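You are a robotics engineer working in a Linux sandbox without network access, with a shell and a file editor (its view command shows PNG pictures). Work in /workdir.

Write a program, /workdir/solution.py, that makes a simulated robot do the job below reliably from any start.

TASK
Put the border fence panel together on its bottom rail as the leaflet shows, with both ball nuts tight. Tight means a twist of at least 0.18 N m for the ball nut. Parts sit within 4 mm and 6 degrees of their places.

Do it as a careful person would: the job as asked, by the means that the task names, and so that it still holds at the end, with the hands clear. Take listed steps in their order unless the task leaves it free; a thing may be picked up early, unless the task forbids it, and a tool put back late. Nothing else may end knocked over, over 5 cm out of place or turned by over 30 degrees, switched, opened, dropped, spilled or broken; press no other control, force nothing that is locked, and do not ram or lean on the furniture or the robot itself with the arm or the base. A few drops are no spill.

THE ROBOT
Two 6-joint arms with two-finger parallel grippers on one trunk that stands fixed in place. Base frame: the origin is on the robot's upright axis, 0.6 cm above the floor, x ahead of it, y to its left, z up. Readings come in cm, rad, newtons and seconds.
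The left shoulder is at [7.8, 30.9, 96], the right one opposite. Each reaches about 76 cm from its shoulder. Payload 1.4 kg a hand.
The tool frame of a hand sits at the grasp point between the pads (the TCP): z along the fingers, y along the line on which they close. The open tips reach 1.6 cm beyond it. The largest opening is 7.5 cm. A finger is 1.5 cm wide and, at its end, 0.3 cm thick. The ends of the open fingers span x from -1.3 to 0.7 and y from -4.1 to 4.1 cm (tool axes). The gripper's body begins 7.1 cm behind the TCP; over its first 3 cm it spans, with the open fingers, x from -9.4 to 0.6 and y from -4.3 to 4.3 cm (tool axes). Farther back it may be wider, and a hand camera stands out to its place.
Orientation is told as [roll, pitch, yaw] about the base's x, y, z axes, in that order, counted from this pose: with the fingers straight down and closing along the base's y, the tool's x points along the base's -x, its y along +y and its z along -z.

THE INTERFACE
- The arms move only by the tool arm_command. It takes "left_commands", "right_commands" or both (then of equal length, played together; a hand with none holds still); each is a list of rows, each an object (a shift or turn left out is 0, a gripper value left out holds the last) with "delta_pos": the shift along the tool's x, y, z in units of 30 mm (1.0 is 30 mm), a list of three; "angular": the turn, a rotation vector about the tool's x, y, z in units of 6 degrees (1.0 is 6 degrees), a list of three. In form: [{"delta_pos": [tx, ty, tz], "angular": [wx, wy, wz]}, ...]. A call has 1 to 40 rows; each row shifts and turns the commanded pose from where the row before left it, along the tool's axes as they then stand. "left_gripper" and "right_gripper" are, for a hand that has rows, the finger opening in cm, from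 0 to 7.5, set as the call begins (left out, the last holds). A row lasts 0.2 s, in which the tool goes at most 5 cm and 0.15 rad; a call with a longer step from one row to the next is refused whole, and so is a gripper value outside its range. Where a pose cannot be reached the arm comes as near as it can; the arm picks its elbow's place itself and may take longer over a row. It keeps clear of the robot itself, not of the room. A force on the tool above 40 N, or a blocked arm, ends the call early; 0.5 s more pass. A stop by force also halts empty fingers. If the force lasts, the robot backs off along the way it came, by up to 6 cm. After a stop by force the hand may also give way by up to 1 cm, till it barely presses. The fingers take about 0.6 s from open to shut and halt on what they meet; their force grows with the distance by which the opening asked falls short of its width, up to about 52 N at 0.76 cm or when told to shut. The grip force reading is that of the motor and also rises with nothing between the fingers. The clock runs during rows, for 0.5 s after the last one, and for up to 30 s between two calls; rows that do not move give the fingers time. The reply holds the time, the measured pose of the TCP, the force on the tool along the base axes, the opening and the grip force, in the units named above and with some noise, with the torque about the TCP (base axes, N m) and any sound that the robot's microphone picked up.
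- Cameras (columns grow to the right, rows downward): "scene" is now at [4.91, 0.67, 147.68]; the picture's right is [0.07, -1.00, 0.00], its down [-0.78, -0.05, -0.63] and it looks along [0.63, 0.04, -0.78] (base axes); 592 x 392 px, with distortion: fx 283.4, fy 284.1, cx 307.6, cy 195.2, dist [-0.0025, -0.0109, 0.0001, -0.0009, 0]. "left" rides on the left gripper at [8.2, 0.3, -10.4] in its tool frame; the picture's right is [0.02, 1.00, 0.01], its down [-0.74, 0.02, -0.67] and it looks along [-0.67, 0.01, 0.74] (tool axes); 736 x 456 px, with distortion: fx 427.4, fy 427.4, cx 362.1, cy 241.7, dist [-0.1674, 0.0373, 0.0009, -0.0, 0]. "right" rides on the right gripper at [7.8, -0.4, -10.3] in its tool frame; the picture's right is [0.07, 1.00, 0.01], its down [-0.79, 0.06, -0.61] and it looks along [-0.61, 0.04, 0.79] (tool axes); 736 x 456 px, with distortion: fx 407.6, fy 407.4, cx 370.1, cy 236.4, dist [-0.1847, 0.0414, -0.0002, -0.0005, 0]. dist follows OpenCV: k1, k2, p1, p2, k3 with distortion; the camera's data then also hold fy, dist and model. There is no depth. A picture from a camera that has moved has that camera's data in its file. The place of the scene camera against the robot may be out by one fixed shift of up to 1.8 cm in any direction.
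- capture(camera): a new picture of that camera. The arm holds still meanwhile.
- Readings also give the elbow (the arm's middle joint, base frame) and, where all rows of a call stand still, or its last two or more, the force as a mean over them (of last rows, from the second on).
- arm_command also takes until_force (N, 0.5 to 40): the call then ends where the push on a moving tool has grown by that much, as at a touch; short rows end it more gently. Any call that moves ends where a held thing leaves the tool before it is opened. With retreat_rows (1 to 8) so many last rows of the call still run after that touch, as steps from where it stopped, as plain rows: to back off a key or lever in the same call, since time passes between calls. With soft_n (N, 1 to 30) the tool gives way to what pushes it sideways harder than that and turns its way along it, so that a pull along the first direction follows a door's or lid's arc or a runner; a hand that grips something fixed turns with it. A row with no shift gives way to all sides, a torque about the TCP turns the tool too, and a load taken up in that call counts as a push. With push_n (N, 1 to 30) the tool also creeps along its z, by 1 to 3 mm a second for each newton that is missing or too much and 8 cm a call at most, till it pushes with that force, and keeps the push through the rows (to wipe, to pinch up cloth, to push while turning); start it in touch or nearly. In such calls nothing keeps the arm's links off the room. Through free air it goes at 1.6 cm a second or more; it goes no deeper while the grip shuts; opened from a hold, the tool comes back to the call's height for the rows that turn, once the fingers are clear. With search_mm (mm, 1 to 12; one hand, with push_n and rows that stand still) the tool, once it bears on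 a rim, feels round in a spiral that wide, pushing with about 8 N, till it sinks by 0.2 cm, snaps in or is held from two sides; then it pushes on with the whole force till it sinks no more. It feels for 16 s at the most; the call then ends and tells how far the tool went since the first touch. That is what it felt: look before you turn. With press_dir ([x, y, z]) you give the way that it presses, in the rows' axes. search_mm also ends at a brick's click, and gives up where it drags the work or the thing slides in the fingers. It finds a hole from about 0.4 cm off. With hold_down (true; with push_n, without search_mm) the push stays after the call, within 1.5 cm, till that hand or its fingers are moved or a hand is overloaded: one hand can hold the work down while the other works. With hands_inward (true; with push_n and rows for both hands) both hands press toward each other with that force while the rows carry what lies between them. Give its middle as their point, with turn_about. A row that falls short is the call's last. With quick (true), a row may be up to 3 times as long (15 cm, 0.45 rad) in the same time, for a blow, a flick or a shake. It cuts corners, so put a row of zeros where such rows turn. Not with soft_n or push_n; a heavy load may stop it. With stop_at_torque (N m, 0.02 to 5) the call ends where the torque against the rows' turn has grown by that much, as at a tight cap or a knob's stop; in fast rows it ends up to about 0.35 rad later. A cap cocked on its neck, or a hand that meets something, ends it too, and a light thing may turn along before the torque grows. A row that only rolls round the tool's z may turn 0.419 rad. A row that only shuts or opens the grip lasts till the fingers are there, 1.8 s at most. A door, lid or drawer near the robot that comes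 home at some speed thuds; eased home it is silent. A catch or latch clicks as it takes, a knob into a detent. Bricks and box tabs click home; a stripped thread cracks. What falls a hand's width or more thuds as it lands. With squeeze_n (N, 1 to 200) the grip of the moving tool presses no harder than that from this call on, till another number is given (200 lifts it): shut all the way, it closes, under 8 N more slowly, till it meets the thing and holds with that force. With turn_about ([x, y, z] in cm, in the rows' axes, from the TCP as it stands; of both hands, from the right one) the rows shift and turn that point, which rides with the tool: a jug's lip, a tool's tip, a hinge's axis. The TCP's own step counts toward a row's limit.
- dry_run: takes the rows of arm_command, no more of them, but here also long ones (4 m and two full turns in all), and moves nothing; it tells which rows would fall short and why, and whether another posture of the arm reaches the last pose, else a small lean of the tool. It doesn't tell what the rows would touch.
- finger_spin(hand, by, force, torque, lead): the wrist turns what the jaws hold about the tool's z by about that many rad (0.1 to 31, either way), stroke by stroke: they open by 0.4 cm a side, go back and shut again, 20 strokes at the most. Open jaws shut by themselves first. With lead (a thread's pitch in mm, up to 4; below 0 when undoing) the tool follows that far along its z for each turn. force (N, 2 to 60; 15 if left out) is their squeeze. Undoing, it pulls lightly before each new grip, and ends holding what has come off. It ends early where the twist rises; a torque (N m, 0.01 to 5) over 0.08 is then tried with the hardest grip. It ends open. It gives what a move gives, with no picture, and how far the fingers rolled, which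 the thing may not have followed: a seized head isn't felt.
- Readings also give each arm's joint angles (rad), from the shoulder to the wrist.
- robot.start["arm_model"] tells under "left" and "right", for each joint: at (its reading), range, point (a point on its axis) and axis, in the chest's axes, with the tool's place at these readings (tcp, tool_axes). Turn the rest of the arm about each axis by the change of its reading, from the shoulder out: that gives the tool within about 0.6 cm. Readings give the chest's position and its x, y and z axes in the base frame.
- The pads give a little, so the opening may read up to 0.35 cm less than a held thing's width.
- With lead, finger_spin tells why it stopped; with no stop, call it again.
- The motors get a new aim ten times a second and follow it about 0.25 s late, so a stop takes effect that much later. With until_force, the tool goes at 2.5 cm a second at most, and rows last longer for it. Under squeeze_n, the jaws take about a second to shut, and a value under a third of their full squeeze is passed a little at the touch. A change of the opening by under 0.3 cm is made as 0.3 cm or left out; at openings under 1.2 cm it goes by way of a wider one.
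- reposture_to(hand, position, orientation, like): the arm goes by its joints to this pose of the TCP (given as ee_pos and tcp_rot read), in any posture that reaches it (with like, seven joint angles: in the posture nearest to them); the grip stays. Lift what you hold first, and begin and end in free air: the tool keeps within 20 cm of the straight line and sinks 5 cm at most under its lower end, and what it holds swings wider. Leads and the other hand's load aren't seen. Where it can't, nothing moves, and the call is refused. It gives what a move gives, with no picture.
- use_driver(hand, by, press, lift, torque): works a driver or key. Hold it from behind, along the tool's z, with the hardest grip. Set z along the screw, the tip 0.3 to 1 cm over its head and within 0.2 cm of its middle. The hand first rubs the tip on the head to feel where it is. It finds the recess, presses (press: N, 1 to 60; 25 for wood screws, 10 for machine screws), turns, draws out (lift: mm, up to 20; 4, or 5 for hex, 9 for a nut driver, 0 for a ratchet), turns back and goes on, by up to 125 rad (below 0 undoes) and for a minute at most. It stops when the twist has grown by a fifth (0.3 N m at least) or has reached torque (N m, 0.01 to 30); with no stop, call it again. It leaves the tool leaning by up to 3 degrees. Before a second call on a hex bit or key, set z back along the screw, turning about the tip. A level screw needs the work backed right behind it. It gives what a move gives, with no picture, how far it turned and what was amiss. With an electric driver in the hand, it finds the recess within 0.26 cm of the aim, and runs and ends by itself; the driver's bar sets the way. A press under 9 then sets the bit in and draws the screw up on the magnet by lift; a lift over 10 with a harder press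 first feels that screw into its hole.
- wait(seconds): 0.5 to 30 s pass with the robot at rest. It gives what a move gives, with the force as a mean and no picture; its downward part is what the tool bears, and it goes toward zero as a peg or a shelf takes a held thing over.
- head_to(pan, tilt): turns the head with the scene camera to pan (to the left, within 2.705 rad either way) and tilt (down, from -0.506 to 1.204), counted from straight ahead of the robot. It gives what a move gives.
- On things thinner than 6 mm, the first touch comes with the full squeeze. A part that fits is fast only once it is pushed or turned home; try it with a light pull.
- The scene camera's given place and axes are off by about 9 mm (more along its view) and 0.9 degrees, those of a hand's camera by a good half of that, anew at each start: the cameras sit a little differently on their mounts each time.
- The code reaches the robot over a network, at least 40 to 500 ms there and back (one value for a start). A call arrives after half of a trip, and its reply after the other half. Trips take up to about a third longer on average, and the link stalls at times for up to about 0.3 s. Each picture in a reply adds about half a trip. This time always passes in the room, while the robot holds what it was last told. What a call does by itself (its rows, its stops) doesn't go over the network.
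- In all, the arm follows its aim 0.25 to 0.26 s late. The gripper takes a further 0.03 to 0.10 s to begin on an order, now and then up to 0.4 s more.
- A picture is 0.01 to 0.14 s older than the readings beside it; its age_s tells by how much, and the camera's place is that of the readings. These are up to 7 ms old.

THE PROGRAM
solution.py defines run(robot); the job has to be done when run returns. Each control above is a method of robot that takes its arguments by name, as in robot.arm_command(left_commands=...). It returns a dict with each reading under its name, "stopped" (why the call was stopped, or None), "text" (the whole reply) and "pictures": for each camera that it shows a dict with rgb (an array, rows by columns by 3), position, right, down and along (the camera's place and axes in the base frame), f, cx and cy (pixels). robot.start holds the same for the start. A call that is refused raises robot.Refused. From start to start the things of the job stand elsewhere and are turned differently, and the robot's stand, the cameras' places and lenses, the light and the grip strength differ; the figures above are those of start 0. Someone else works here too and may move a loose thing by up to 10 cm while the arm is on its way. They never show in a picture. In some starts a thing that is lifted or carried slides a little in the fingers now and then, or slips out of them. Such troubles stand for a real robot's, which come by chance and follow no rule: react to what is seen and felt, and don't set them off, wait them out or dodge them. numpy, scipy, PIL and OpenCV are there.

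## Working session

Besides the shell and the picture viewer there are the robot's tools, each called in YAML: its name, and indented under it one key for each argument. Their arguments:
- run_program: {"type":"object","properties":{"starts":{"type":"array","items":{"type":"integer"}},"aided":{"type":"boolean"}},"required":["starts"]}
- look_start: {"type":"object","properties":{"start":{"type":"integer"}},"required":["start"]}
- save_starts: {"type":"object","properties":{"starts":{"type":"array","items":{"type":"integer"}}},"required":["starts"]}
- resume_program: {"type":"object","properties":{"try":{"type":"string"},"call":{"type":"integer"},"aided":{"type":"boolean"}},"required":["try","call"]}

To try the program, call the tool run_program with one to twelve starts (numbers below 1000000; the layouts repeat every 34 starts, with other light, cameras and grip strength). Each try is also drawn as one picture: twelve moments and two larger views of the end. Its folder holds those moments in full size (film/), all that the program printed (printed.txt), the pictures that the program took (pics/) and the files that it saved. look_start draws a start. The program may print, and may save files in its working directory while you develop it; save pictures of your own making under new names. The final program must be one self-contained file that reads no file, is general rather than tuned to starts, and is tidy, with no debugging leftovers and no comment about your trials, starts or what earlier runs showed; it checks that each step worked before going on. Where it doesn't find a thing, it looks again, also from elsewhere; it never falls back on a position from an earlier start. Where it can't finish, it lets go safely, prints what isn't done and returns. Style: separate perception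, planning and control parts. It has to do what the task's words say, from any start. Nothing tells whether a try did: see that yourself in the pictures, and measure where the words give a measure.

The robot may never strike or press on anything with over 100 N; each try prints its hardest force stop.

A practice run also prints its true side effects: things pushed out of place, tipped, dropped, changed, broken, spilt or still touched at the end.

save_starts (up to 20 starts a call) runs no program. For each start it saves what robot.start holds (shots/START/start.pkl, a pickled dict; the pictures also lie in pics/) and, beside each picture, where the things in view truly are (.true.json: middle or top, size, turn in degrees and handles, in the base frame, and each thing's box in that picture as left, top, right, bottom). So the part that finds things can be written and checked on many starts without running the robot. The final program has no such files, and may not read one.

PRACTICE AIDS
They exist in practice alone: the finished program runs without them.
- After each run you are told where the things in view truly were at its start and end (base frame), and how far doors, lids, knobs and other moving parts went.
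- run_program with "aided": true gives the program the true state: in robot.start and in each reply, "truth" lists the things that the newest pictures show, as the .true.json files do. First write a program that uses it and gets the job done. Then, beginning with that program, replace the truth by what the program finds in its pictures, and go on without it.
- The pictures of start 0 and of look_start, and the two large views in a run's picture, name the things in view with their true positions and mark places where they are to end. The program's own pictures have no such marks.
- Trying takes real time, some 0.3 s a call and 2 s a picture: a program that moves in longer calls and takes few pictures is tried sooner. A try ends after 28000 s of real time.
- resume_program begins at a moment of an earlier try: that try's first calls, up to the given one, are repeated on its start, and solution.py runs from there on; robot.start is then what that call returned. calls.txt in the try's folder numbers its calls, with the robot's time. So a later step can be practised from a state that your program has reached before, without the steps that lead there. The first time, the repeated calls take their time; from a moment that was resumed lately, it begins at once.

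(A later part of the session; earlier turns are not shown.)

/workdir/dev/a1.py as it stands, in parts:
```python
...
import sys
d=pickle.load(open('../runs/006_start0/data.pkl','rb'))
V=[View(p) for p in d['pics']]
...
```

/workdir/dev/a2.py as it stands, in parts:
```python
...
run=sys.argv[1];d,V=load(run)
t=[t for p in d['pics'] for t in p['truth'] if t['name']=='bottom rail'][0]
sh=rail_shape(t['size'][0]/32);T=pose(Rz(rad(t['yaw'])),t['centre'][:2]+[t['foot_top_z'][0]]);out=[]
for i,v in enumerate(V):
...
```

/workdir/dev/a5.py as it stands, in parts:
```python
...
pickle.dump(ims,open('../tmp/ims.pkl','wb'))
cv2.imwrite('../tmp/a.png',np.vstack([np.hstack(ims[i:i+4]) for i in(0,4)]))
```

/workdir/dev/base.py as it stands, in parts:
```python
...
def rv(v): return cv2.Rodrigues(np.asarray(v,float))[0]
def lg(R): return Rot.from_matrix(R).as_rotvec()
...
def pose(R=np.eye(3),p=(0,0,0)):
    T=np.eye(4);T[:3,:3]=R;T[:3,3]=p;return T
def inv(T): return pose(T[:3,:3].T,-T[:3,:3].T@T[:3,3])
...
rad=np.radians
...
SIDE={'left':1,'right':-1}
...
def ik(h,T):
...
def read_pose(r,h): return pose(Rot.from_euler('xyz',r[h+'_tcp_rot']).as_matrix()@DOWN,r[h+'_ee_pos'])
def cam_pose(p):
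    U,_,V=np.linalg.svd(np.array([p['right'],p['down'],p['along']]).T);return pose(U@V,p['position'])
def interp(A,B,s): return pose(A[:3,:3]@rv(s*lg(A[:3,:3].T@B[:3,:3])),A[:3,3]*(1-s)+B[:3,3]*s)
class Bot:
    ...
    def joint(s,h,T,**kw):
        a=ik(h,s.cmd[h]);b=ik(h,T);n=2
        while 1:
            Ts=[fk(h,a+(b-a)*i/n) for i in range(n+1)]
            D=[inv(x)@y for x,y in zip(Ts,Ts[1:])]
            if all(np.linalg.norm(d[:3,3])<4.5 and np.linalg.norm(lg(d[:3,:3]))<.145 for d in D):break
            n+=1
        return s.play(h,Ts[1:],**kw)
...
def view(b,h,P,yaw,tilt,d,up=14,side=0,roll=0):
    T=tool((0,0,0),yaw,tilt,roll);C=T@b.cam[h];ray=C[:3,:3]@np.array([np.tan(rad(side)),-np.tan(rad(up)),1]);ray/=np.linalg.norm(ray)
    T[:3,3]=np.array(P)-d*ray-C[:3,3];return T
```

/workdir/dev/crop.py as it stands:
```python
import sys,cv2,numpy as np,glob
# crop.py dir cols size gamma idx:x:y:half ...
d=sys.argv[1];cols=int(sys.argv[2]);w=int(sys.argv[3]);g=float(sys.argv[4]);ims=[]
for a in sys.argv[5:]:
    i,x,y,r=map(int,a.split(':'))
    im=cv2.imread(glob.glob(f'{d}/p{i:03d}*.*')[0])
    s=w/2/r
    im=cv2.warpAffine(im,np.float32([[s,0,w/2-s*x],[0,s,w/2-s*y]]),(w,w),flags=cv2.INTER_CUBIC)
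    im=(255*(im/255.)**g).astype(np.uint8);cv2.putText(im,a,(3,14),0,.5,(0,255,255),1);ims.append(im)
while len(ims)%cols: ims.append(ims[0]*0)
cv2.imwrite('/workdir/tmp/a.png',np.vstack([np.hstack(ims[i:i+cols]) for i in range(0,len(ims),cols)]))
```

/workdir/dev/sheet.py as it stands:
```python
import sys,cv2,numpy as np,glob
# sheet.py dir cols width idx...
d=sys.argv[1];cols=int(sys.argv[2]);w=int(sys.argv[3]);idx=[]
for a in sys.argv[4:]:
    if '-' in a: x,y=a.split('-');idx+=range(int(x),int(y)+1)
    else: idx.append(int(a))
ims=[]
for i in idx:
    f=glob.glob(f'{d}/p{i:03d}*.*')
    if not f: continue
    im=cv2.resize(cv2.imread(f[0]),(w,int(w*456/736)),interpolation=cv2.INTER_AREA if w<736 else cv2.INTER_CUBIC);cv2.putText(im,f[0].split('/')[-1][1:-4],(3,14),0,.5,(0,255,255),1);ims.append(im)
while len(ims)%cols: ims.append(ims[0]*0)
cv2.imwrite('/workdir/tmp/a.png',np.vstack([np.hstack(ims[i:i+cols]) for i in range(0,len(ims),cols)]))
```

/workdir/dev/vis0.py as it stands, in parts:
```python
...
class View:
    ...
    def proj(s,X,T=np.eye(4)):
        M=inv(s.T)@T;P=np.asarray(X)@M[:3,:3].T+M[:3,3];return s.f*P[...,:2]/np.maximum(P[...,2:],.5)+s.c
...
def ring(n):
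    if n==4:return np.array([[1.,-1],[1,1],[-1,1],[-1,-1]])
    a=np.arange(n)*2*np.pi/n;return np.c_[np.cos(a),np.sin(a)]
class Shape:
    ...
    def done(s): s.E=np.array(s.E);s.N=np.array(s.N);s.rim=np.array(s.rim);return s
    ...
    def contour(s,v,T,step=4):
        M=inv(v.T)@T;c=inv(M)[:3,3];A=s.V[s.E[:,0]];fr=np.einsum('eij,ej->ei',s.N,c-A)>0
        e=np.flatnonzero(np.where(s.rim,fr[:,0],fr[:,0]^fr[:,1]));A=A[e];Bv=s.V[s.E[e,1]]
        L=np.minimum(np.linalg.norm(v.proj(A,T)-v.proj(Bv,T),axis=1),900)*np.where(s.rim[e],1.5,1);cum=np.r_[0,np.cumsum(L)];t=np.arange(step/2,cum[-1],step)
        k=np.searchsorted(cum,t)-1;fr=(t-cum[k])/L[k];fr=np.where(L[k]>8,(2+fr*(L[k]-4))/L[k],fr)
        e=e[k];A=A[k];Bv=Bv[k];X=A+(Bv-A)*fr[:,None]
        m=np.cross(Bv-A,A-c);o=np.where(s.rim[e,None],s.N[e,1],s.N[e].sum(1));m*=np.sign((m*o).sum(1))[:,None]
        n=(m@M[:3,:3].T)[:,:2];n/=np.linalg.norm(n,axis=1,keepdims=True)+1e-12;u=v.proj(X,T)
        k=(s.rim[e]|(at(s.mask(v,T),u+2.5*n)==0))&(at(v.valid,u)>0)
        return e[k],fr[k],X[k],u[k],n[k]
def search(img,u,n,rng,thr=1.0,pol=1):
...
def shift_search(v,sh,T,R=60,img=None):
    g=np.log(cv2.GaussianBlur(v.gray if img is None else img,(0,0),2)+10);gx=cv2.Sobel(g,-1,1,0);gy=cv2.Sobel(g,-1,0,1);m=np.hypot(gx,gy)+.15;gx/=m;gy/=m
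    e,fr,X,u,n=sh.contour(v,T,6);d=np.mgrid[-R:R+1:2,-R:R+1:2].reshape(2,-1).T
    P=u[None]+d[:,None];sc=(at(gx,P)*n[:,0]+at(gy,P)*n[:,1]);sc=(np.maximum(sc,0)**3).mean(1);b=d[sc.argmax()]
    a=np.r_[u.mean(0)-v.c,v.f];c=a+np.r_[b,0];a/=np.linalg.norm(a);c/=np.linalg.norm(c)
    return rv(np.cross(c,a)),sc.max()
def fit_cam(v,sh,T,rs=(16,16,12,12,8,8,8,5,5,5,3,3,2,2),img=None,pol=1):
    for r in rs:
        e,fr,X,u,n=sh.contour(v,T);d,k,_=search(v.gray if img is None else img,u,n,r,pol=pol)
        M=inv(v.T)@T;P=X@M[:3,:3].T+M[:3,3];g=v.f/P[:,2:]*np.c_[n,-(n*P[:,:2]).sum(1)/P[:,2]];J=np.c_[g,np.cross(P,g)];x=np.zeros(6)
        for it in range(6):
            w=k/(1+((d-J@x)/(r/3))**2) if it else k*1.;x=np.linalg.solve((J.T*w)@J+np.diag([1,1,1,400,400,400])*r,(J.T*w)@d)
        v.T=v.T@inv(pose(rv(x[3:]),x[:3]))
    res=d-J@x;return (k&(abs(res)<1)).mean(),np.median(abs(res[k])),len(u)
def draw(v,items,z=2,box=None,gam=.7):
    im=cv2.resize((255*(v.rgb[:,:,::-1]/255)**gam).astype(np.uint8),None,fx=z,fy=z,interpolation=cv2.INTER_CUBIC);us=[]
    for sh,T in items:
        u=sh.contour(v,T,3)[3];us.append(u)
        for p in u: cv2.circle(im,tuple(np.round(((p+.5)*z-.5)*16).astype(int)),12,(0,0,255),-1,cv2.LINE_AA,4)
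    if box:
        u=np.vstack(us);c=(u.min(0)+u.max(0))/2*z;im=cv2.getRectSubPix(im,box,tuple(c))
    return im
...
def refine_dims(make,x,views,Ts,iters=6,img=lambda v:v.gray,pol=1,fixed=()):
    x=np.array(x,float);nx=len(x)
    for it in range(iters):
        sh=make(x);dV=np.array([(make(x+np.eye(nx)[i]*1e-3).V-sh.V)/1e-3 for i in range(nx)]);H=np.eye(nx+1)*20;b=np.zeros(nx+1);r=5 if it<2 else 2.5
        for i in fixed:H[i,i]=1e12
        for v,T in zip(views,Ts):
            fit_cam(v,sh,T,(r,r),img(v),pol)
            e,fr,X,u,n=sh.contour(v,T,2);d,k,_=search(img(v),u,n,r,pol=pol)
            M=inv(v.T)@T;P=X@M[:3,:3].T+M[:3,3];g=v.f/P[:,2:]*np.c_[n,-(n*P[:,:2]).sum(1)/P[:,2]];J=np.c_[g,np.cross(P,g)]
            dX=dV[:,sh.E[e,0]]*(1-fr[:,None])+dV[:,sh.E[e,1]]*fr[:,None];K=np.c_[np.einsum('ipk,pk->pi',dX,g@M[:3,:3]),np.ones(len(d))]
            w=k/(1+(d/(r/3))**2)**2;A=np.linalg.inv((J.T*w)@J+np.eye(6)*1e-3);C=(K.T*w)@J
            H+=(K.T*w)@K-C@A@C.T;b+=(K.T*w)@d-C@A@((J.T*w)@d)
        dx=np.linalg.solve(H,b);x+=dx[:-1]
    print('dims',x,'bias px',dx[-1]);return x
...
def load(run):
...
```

View /workdir/tmp/a.png

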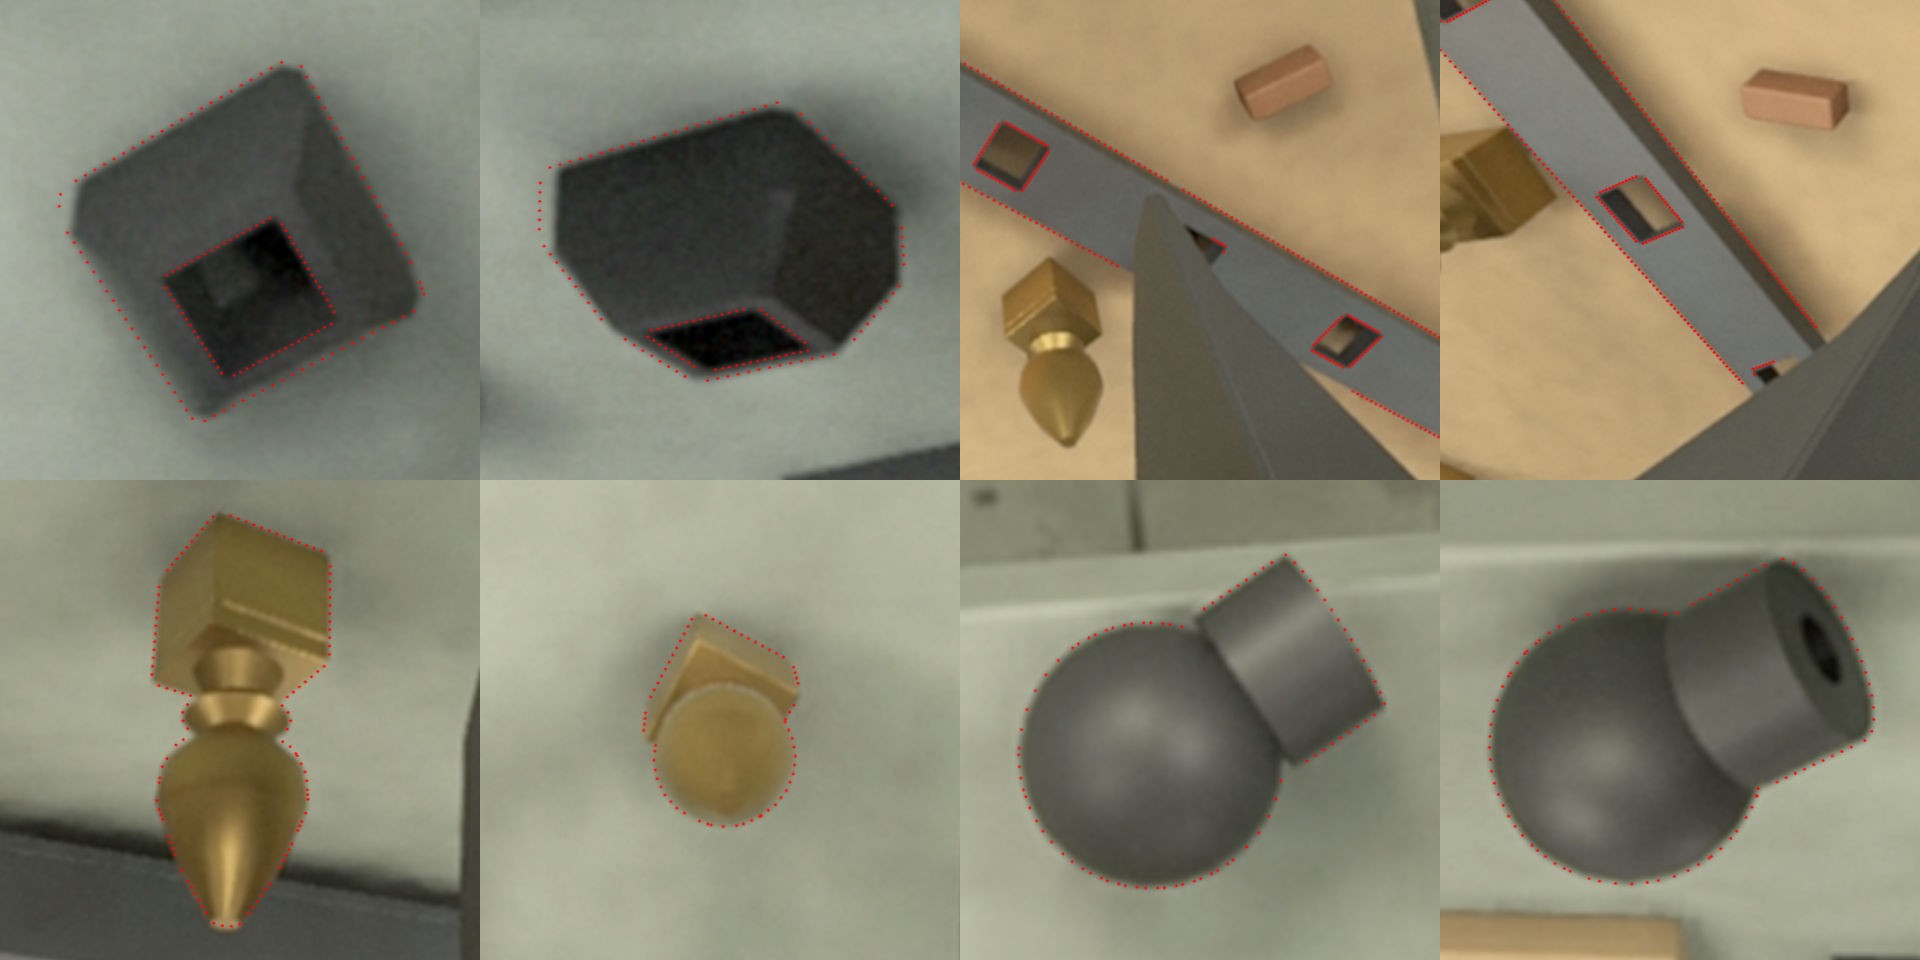

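```bash
cd /workdir/dev && cat > a6.py <<'E'
from vis0 import *
d=pickle.load(open('../runs/008_start16/data.pkl','rb'))
def warp(p,T,f,xr,zr,s):
    v=View(p);a,b=np.meshgrid(np.arange(xr[0],xr[1],1/s),np.arange(zr[0],zr[1],1/s));u=v.proj(f(a,b),T).astype(np.float32)
    im=cv2.remap(v.rgb[:,:,::-1],u[...,0].copy(),u[...,1].copy(),cv2.INTER_CUBIC);im=np.clip(300*(im/255)**.5,0,255).astype(np.uint8)
    for x in range(xr[0],xr[1],2):
        cv2.putText(im,str(x),(int((x-xr[0])*s),12),0,.4,(0,255,255))
        for z in range(zr[0],zr[1],2): cv2.circle(im,(int((x-xr[0])*s),int((z-zr[0])*s)),2,(0,0,255) if x and z else (0,255,0),-1);cv2.putText(im,str(z),(0,int((z-zr[0])*s)),0,.4,(0,255,255))
    return im
P=d['pics'];ims=[]
ims.append(warp(P[84],read_pose(P[84]['r'],'right'),lambda a,b:np.stack([a,a*0,b],-1),(-16,12),(-28,4),25))
ims.append(warp(P[99],read_pose(P[99]['r'],'right'),lambda a,b:np.stack([a,a*0+1.5,b],-1),(-10,4),(-12,4),50))
P=pickle.load(open('../runs/006_start0/data.pkl','rb'))['pics']
ims.append(np.vstack([warp(P[i],read_pose(P[i]['r'],P[i]['cam']),lambda a,b:np.stack([a*0+.6,a,b],-1),(-8,8),(-10,2),33.34)[:400,:530] for i in(21,43)]))
cv2.imwrite('../tmp/a.png',np.hstack(ims))
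E
python3 a6.py
```

```text
(no output)
```

View /workdir/tmp/a.png

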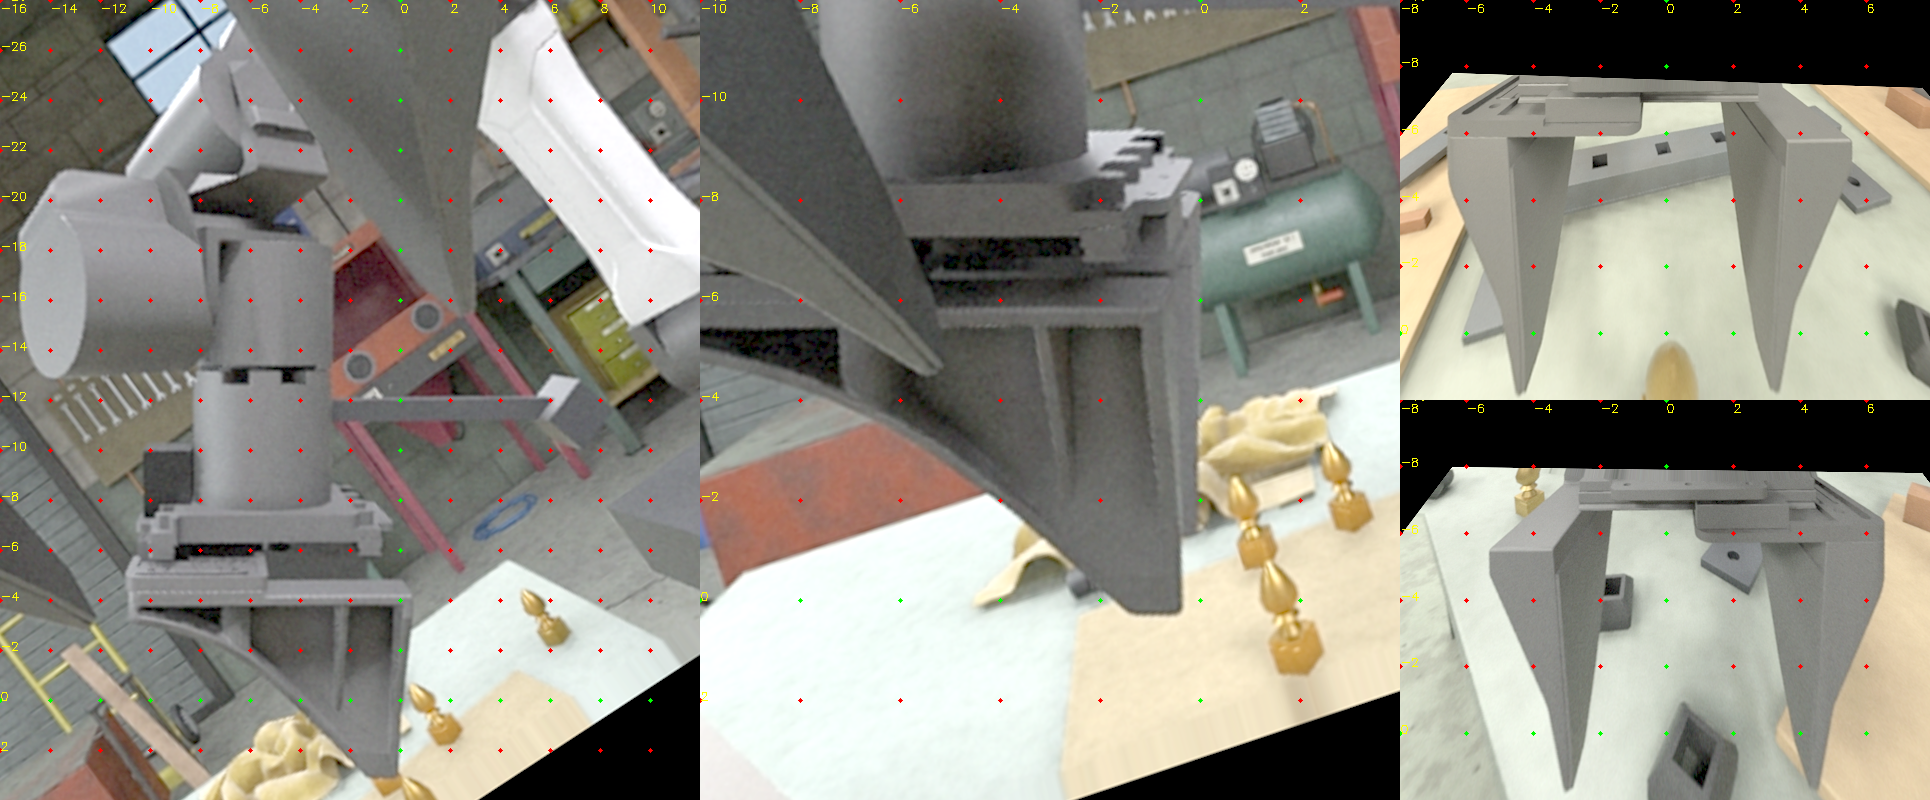

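```bash
cd /workdir/dev && cat > a7.py <<'E'
from vis0 import *
import glob
def fingers(x,gap=7.5):
    s=Shape();Z=[-4.5,-3,-2,-1,0,1.45,1.6]
    yo=x[0:7];xb=x[7:14];xf=[x[14]]*6+[x[14]-.12]
    for sg in(1,-1):
        lv=[(z,(f-b)/2,t/2) for z,f,b,t in zip(Z,xf,xb,yo)];o=len(s.V);ne=len(s.E)
        P=np.array([np.c_[ring(4)*np.array(l[1:])+((f+b)/2,sg*(gap/2+x[15]+t/2)),np.full(4,l[0])] for l,f,b,t in zip(lv,xf,xb,yo)])
        n=4;s.V=np.vstack([s.V,P.reshape(-1,3)]);Q=np.roll(P,-1,1)
        F=np.cross(Q[1:]-P[:-1],P[1:]-Q[:-1]);F/=np.linalg.norm(F,axis=2,keepdims=True)
        F=np.concatenate([np.tile([0,0,-1.],(1,n,1)),F,np.tile([0,0,1.],(1,n,1))])
        for k in range(1,len(P)):
            for i in range(n):
                s.E.append((o+k*n+i,o+k*n+(i+1)%n));s.N.append((F[k,i],F[k+1,i]));s.rim.append(False)
                s.E.append((o+k*n+i,o+(k-1)*n+i));s.N.append((F[k,i],F[k,i-1]));s.rim.append(False)
            s.hulls.append(slice(o+(k-1)*n,o+(k+1)*n))
    return s.done()
x=[1.85,1.4,1.05,.7,.5,.22,.15,-9.4,-5.6,-4.1,-2.9,-1.9,-.65,-.5,.6,0];sh=fingers(x);vs=[];Ts=[]
for f in sorted(glob.glob('../shots/*/start.pkl')):
    d=pickle.load(open(f,'rb'))
    for h in SIDE:
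        v=View(d['pictures'][h]);v.lin=(v.gray/100)**2.2*100;T=read_pose(d,h)
        R,sc=shift_search(v,sh,T,40);a=lg(R);v.T=v.T@pose(p=(a[1]*12,-a[0]*12,0));q=fit_cam(v,sh,T,(16,12,12,8,8,8,5,5,5,3))
        if q[0]>.45: vs.append(v);Ts.append(T)
print(len(vs))
x=refine_dims(fingers,x,vs,Ts,8,lambda v:v.lin,fixed=[14,15,12]);sh=fingers(x);E=[]
for v,T in zip(vs,Ts):
    q=fit_cam(v,sh,T,(2,2),v.lin);D=inv(T)@v.T@inv(v.T0)@T;E.append(np.r_[D[:3,3],np.degrees(lg(D[:3,:3])),q[:2]])
E=np.array(E);print(np.median(E,0),E.mean(0),E.std(0),sep='\n')
cv2.imwrite('../tmp/a.png',np.hstack([draw(vs[i],[(sh,Ts[i])],1.5,(950,400)) for i in(3,8)]))
E
python3 a7.py
```

```text
41
dims [ 1.933  1.333  0.923  0.572  0.441  0.19   0.15  -8.693 -5.471 -3.293 -2.615 -1.98  -0.65  -0.345  0.6   -0.   ] bias px 0.6002744435202954
[-0.205 -0.025 -0.113 -0.156  0.686 -0.499  0.732  0.235]
[-0.137 -0.077 -0.064 -0.128  0.788 -0.433  0.73   0.248]
[0.377 0.33  0.464 0.629 0.719 1.229 0.064 0.08 ]
```

View /workdir/tmp/a.png

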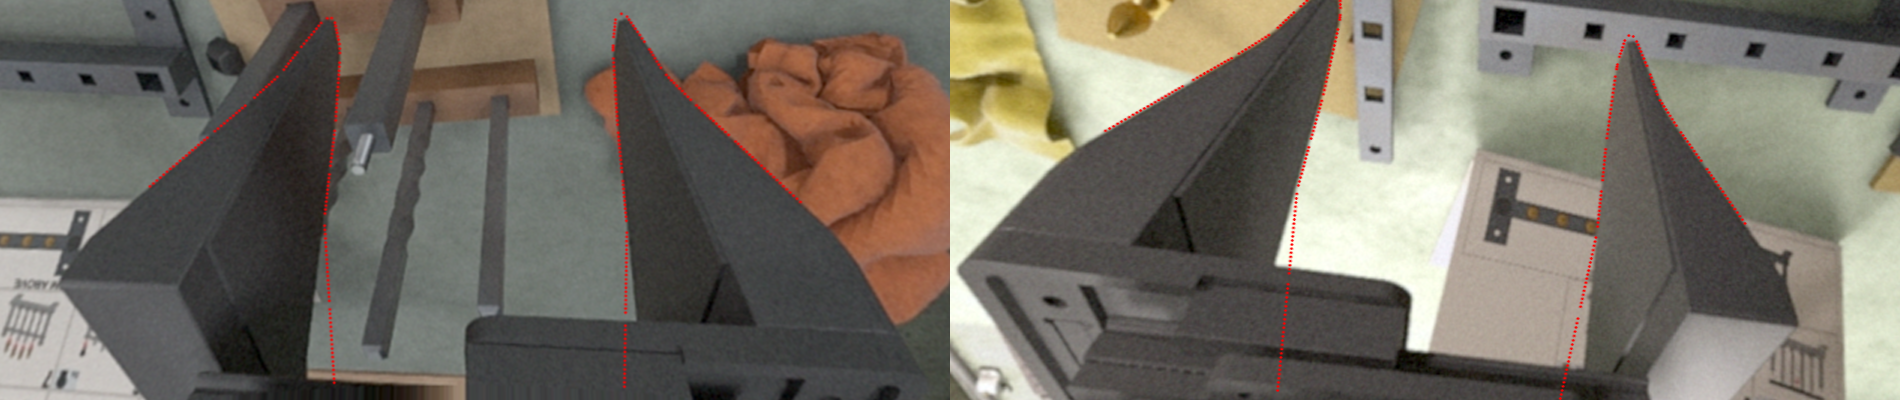

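```bash
cd /workdir/dev && python3 - <<'E'
s=open('a7.py').read()
s=s.replace("Z=[-4.5,-3,-2,-1,0,1.45,1.6]","Z=[-4.2,-3.2,-2,-.9,.3,1.45,1.6]")
s=s.replace("sg*(gap/2+x[15]+t/2)","sg*(gap/2+x[15]*(1.6-l[0])+t/2)")
s=s.replace("xb=x[7:14];xf=[x[14]]*6+[x[14]-.12]","xb=x[7:14];xf=[x[14]+x[16]*(1.6-z) for z in Z];xf[-1]-=x[17]")
s=s.replace("x=[1.85,1.4,1.05,.7,.5,.22,.15,-9.4,-5.6,-4.1,-2.9,-1.9,-.65,-.5,.6,0]","x=[1.65,1.3,.9,.55,.4,.22,.15,-8.5,-6,-4.1,-2.8,-1.7,-.65,-.5,.45,0.02,.02,.1]")
s=s.replace("for k in range(1,len(P)):","for k in range(2,len(P)):").replace("fixed=[14,15,12]","fixed=[14,12,7]")
s=s.replace("print(len(vs))","""print(len(vs))
for v,T in zip(vs,Ts):
    y=int(v.proj(np.array([[.6,0,-5.2]]),T)[0,1]);v.valid[y:]=False
import vis0
def fit_cam(v,sh,T,rs,img,pol=1):
    for r in rs:
        e,fr,X,u,n=sh.contour(v,T);d,k,_=search(img,u,n,r,pol=pol)
        M=inv(v.T)@T;P=X@M[:3,:3].T+M[:3,3];g=v.f/P[:,2:]*np.c_[n,-(n*P[:,:2]).sum(1)/P[:,2]];J=np.c_[g,np.cross(P,g)];x=np.zeros(6)
        Q=np.diag([0,0,0,1,1,1])/.005**2;x0=np.r_[0,0,0,lg(v.T0[:3,:3].T@v.T[:3,:3])]
        for it in range(6):
            w=k/(1+((d-J@x)/(r/3))**2) if it else k*1.;x=np.linalg.solve((J.T*w)@J+Q,(J.T*w)@d+Q@x0)
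        v.T=v.T@inv(pose(rv(x[3:]),x[:3]))
    res=d-J@x;return (k&(abs(res)<1)).mean(),np.median(abs(res[k])),len(u)
vis0.fit_cam=fit_cam""").replace("x,vs,Ts,8,","x,vs,Ts,14,")
open('a7.py','w').write(s)
s=open('vis0.py').read()
s=s.replace("A=np.linalg.inv((J.T*w)@J+np.eye(6)*1e-3);C=(K.T*w)@J","Q=np.diag([0,0,0,1,1,1])/.005**2;A=np.linalg.inv((J.T*w)@J+Q);C=(K.T*w)@J").replace("C@A@((J.T*w)@d)","C@A@((J.T*w)@d+Q@np.r_[0,0,0,lg(v.T0[:3,:3].T@v.T[:3,:3])])").replace("H=np.eye(nx+1)*20;","H=np.eye(nx+1)*20;H[-1,-1]=1e12;")
open('vis0.py','w').write(s)
E
python3 a7.py
```

```text
49
dims [ 1.65   1.586  1.127  0.714  0.559  0.407  0.23  -8.5   -5.293 -4.2   -3.172 -2.064 -0.65   0.921  0.45   0.067 -0.028  0.637] bias px 6.9042190530360405e-12
[-0.084 -0.013 -0.103  0.014 -0.014 -0.076  0.936  0.101]
[-0.025 -0.01  -0.066  0.02  -0.005 -0.036  0.924  0.105]
[0.388 0.356 0.479 0.282 0.173 0.176 0.066 0.025]
```

```bash
cd /workdir/dev && sed -i 's/fixed=\[14,12,7\]/fixed=[14,12,7,13,16,17,8,9,10,11]/; s/sg\*(gap\/2+x\[15\]\*(1.6-l\[0\])+t\/2)/sg*(gap\/2+x[18+Z.index(l[0])]+t\/2)/; s/0.02,.02,.1\]/0.02,.02,.1,.15,.1,.1,.05,.02,0,0]/' a7.py && python3 a7.py
```

```text
48
dims [ 1.65   1.834  0.85   0.537  0.423  0.241  0.331 -8.5   -6.    -4.1   -2.8   -1.7   -0.65  -0.5    0.45   0.02   0.02   0.1    0.15  -0.771 -0.261 -0.384 -0.464 -0.472
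 -0.457] bias px -3.05425700637999e-12
[-1.004  0.021  1.101  0.083 -0.032 -0.097  0.801  0.169]
[-0.982 -0.009  1.025  0.095 -0.013 -0.064  0.74   0.309]
[0.377 0.341 0.762 0.479 0.192 0.239 0.208 0.243]
```

```bash
cd /workdir/dev && sed -i 's/fixed=\[14,12,7,13,16,17,8,9,10,11\]/fixed=[14,12,7,13,16,17,8,9,10,11,23]/' a7.py && python3 a7.py
```

```text
48
dims [ 1.65   1.089  0.802  0.587  0.495  0.292  0.228 -8.5   -6.    -4.1   -2.8   -1.7   -0.65  -0.5    0.45   0.02   0.02   0.1    0.15   0.404  0.199  0.063 -0.003 -0.
  0.057] bias px 5.129340712449638e-12
[-0.206  0.006 -0.11   0.06  -0.007 -0.098  0.948  0.151]
[-0.16  -0.012 -0.119  0.024 -0.015 -0.066  0.93   0.153]
[0.393 0.354 0.478 0.27  0.177 0.208 0.053 0.029]
```

```bash
mkdir -p /workdir/dev/src && cd /workdir/dev/src && cat > 10_model.py <<'E'
"""Puts the border fence panel together on its bottom rail.

Model:       geometry helpers, the arms' kinematics and the shapes of the kit.
Perception:  outlines are fitted to pictures; one Kalman filter holds every
             part's pose together with the arms' and cameras' errors.
Planning:    grasps, view points and collision-free paths.
Control:     arm motion, the skills (pick, align, insert, screw) and the job.

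Lengths are in cm and angles in rad. Poses are 4 x 4 matrices; a twist is
[shift, turn] in the axes of the frame that it moves.
"""
import itertools
from dataclasses import dataclass

import cv2
import numpy as np
from scipy.spatial.transform import Rotation

# =============================================================================
# Model: geometry
# =============================================================================

X, Y, Z = 0, 1, 2
UP = np.array([0.0, 0.0, 1.0])
DEG = np.pi / 180
QUARTER = np.pi / 2


def pose(axes=None, place=(0, 0, 0)):
    result = np.eye(4)
    if axes is not None:
        result[:3, :3] = axes
    result[:3, 3] = place
    return result


def shift(x=0.0, y=0.0, z=0.0):
    return pose(place=(x, y, z))


def turn(axis, angle):
    """Rotation about a coordinate axis; the angle may be an array."""
    i, j = (axis + 1) % 3, (axis + 2) % 3
    result = np.zeros(np.shape(angle) + (4, 4))
    result[..., axis, axis] = result[..., 3, 3] = 1
    result[..., i, i] = result[..., j, j] = np.cos(angle)
    result[..., j, i] = np.sin(angle)
    result[..., i, j] = -result[..., j, i]
    return result


def inverse(frame):
    return np.linalg.inv(frame)


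def apply(frame, points):
    return np.asarray(points, float) @ frame[:3, :3].T + frame[:3, 3]


def norm(vectors):
    return np.linalg.norm(vectors, axis=-1)


def unit(vectors):
    return vectors / (norm(vectors)[..., None] + 1e-12)


def from_twist(twist):
    return pose(cv2.Rodrigues(np.asarray(twist[3:6], float))[0], twist[:3])


def to_twist(frame):
    return np.r_[frame[:3, 3], Rotation.from_matrix(frame[:3, :3]).as_rotvec()]


def adjoint(frame):
    """Carries a twist from the axes of a frame to those of its parent."""
    result = np.zeros((6, 6))
    result[:3, :3] = result[3:, 3:] = frame[:3, :3]
    result[:3, 3:] = np.cross(frame[:3, 3], frame[:3, :3].T).T
    return result


def between(first, last, share):
    return first @ from_twist(share * to_twist(inverse(first) @ last))


def heading(frame):
    return np.arctan2(frame[1, 0], frame[0, 0])


def lean(frame):
    return np.arccos(np.clip(frame[2, 2], -1, 1))


def wrap(angle, period=2 * np.pi):
    return (angle + period / 2) % period - period / 2


# =============================================================================
# Model: arm kinematics, from the arm's foot at shoulder height
# =============================================================================

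SIDES = {"left": 1, "right": -1}
JOINT_AXES = (Z, Y, Y, Y, Z, X)
LINK_STEPS = np.array([(0, 0, 0), (2, 0, 0), (0, 0, 26.4), (24.5, 0, 6), (7.4, 0, 0), (0, 0, 0)])
FLANGE = pose([[0, 0, 1], [0, 1, 0], [-1, 0, 0]], (16.63, 0, -4.4))
JOINT_LOW = np.array([-2.2, -1.536, -1.536, -1.536, -1.45, -2.059])
JOINT_HIGH = np.array([2.2, 2.059, 1.483, 1.536, 1.45, 2.059])
FINGERS_DOWN = np.diag([-1.0, 1.0, -1.0, 1.0])
LINK_MASSES = np.array([0, 1.5, 1.0, 0.45, 0.4, 0.7])
LINK_CENTRES = np.array([(0, 0, 0), (0, 0, 13), (12, 0, 5), (5, 0, 2), (2, 0, 0), (8, 0, -1)], float)


def tool_axes(yaw, tilt):
    """Fingers down, then leaning by tilt toward the compass direction yaw."""
    return turn(Z, yaw) @ turn(Y, -np.asarray(tilt)) @ FINGERS_DOWN


def link_frames(joints):
    """The six links and the tool, for one or many sets of joint angles."""
    frames = []
    for k, axis in enumerate(JOINT_AXES):
        step = turn(axis, joints[..., k])
        step[..., :3, 3] = LINK_STEPS[k]
        frames.append(frames[-1] @ step if frames else step)
    return np.stack(frames + [frames[-1] @ FLANGE], axis=-3)


def forward(joints):
    return link_frames(joints)[..., 6, :, :]


def solve_joints(tool):
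    """Elbow-up joint angles for one or many tool poses; NaN if out of reach."""
    upper, fore = LINK_STEPS[2, 2], norm(LINK_STEPS[3])
    wrist = tool @ inverse(FLANGE)
    yaw = np.arctan2(wrist[..., 1, 3], wrist[..., 0, 3])
    wrist = turn(Z, -yaw) @ wrist
    side = np.arcsin(np.clip(wrist[..., 1, 0], -1, 1))
    pitch = np.arctan2(-wrist[..., 2, 0], wrist[..., 0, 0])
    out = wrist[..., 0, 3] - LINK_STEPS[1, 0] - LINK_STEPS[4, 0] * np.cos(pitch)
    rise = wrist[..., 2, 3] + LINK_STEPS[4, 0] * np.sin(pitch)
    span = np.hypot(out, rise)
    with np.errstate(invalid="ignore"):
        at_shoulder = np.arccos((upper ** 2 + span ** 2 - fore ** 2) / (2 * upper * span))
        at_elbow = np.arccos((upper ** 2 + fore ** 2 - span ** 2) / (2 * upper * fore))
    shoulder = QUARTER - np.arctan2(rise, out) - at_shoulder
    elbow = QUARTER + np.arctan2(LINK_STEPS[3, 2], LINK_STEPS[3, 0]) - at_elbow
    rest = turn(Z, -side) @ turn(Y, -pitch) @ wrist
    roll = np.arctan2(rest[..., 2, 1], rest[..., 1, 1])
    return np.stack([yaw, shoulder, elbow, pitch - shoulder - elbow, side, roll], axis=-1)


def joint_room(joints):
    """Distance to the nearest joint limit or to the stretched elbow."""
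    room = np.minimum(joints - JOINT_LOW, JOINT_HIGH - joints).min(axis=-1)
    return np.nan_to_num(np.minimum(room, (joints[..., 2] + 1.2) / 3), nan=-1.0)


def joint_twists(frames, seen_from):
    """Columns: the twist of a frame for a unit turn of each joint."""
    local = inverse(seen_from) @ frames[:6]
    axes = local[range(6), :3, JOINT_AXES]
    return np.vstack([np.cross(local[:, :3, 3], axes).T, axes.T])


def gravity_torques(joints):
    frames = link_frames(joints)[..., :6, :, :]
    origins = frames[..., :3, 3]
    centres = np.einsum("...kij,kj->...ki", frames[..., :3, :3], LINK_CENTRES) + origins
    torques = []
    for k, axis in enumerate(JOINT_AXES):
        lever = np.einsum("k,...ki->...i", LINK_MASSES[k:], centres[..., k:, :] - origins[..., k:k + 1, :])
        along = frames[..., k, :3, axis]
        torques.append(0.0981 * (along[..., 1] * lever[..., 0] - along[..., 0] * lever[..., 1]))
    return np.stack(torques, axis=-1)


# =============================================================================
# Model: shapes
# =============================================================================

SLAB_NORMALS = unit(np.array([v for v in itertools.product((1, 0, -1), repeat=3) if v > (0, 0, 0)], float))


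def ring(z, half_x, half_y=None, sides=4, x=0.0, y=0.0, bevel=0.0):
    """A level, anticlockwise outline: a rectangle, a bevelled square or a circle."""
    if bevel:
        cut = 1 - bevel / half_x
        corners = np.array([(1, -cut), (1, cut), (cut, 1), (-cut, 1), (-1, cut), (-1, -cut), (-cut, -1), (cut, -1)])
    elif sides == 4:
        corners = np.array([(1, -1), (1, 1), (-1, 1), (-1, -1)])
    else:
        angles = np.arange(sides) * 2 * np.pi / sides
        corners = np.c_[np.cos(angles), np.sin(angles)]
    return np.c_[corners * (half_x, half_y or half_x) + (x, y), np.full(len(corners), z)]


class Shape:
    """A union of roughly convex solids, with the edges that a camera can see."""

    def __init__(self):
        self.solids = []
        self.ends = np.zeros((0, 2, 3))
        self.normals = np.zeros((0, 2, 3))
        self.owner = np.zeros(0, int)
        self.is_rim = np.zeros(0, bool)

    def _add_edges(self, starts, stops, first, second, is_rim=False):
        count = starts.size // 3
        self.ends = np.r_[self.ends, np.stack([starts, stops], -2).reshape(-1, 2, 3)]
        self.normals = np.r_[self.normals, np.stack([first, second], -2).reshape(-1, 2, 3)]
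        self.owner = np.r_[self.owner, np.full(count, len(self.solids) - 1)]
        self.is_rim = np.r_[self.is_rim, np.full(count, is_rim)]

    def skin(self, rings, foot=True, head=True, outline=True):
        """Adds the solid through the rings; foot and head tell if its end edges show."""
        rings = np.array(rings)
        self.solids.append(rings.reshape(-1, 3))
        if outline:
            following = np.roll(rings, -1, axis=1)
            walls = unit(np.cross(following[1:] - rings[:-1], rings[1:] - following[:-1]))
            cap = np.tile(UP, (1, rings.shape[1], 1))
            faces = np.r_[-cap, walls, cap]
            levels = slice(0 if foot else 1, None if head else -1)
            self._add_edges(rings[levels], following[levels], faces[:-1][levels], faces[1:][levels])
            self._add_edges(rings[:-1], rings[1:], walls, np.roll(walls, 1, axis=1))
        return self

    def solid(self, levels, foot=True, head=True, outline=True, **section):
        return self.skin([ring(*level, **section) for level in levels], foot, head, outline)

    def hole(self, z, half, facing=1, **section):
        """Adds the rim of a hole in the solid added last."""
        rim = ring(z, half, **section)
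        following = np.roll(rim, -1, axis=0)
        outward = unit(rim + following - 2 * rim.mean(axis=0))
        self._add_edges(rim, following, np.tile(facing * UP, (len(rim), 1)), outward, True)
        return self

    def finish(self):
        reach = [points @ SLAB_NORMALS.T for points in self.solids]
        self.slabs = np.array([(r.min(axis=0), r.max(axis=0)) for r in reach])
        self.boxes = np.array([(points.min(axis=0), points.max(axis=0)) for points in self.solids])
        self.centre = (self.boxes[:, 0].min(axis=0) + self.boxes[:, 1].max(axis=0)) / 2
        return self


RAIL_TOP, HOLE_FLOOR = 3.6, 0.8
PICKET_PLACES, POST_PLACES = (-8.4, -2.8, 2.8, 8.4), (-14.0, 14.0)
SHOE_HEIGHT = 1.7
PLAIN_LENGTH, TWISTED_LENGTH = 19.5, 21.5
POST_SHOULDER, POST_LENGTH = 16.0, 18.0
TOP_RAIL_THICKNESS = 0.8
BALL_HEIGHT, BALL_RADIUS = 2.67, 1.6
SOCKET_DEPTH = 1.6
BOARD_THICKNESS = 0.9


def bottom_rail_shape():
    shape = Shape().solid([(HOLE_FLOOR, 16, 1.6), (RAIL_TOP, 16, 1.6)], foot=False)
    for x in PICKET_PLACES:
        shape.hole(RAIL_TOP, 0.65, x=x)
    for x in POST_PLACES:
        shape.hole(RAIL_TOP, 1.05, x=x)
    for x in POST_PLACES:
        shape.solid([(0, 2, 6.5), (HOLE_FLOOR, 2, 6.5)], x=x)
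    return shape.finish()


def top_rail_shape():
    shape = Shape().solid([(0, 15.5, 1.25), (TOP_RAIL_THICKNESS, 15.5, 1.25)])
    for z, facing in ((TOP_RAIL_THICKNESS, 1), (0, -1)):
        for x in PICKET_PLACES:
            shape.hole(z, 0.72, facing, x=x)
        for x in POST_PLACES:
            shape.hole(z, 0.5, facing, x=x, sides=16)
    return shape.finish()


def shoe_shape():
    shape = Shape().solid([(0, 1.4), (0.8, 1.4), (SHOE_HEIGHT, 0.9)], bevel=0.15)
    return shape.hole(SHOE_HEIGHT, 0.65).finish()


def picket_shape(length, twist=None):
    foot, head = [(0, 0.4), (0.3, 0.6)], [(length - 0.3, 0.6), (length, 0.4)]
    if twist is None:
        return Shape().solid(foot + head).finish()
    low, high = twist
    shape = Shape().solid(foot + [(low, 0.6)], head=False).solid([(high, 0.6)] + head, foot=False)
    return shape.solid([(low, 0.82), (high, 0.82)], outline=False, sides=8).finish()


def post_shape():
    shape = Shape().solid([(0, 1.0), (POST_SHOULDER, 1.0)])
    stud = [(POST_SHOULDER, 0.38), (POST_LENGTH - 0.1, 0.38), (POST_LENGTH, 0.3)]
    return shape.solid(stud, foot=False, sides=16).finish()


def nut_shape():
    angles = np.linspace(-0.9, 1.5, 16)
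    ball = zip(BALL_HEIGHT + BALL_RADIUS * np.sin(angles), BALL_RADIUS * np.cos(angles))
    shape = Shape().solid([(0, 1.1), (1.35, 1.1)], sides=28).hole(0, 0.4, -1, sides=12)
    return shape.solid(ball, sides=28).finish()


def finial_shape():
    collar = [(2.45, 0.42), (2.8, 0.8), (3.05, 0.45)]
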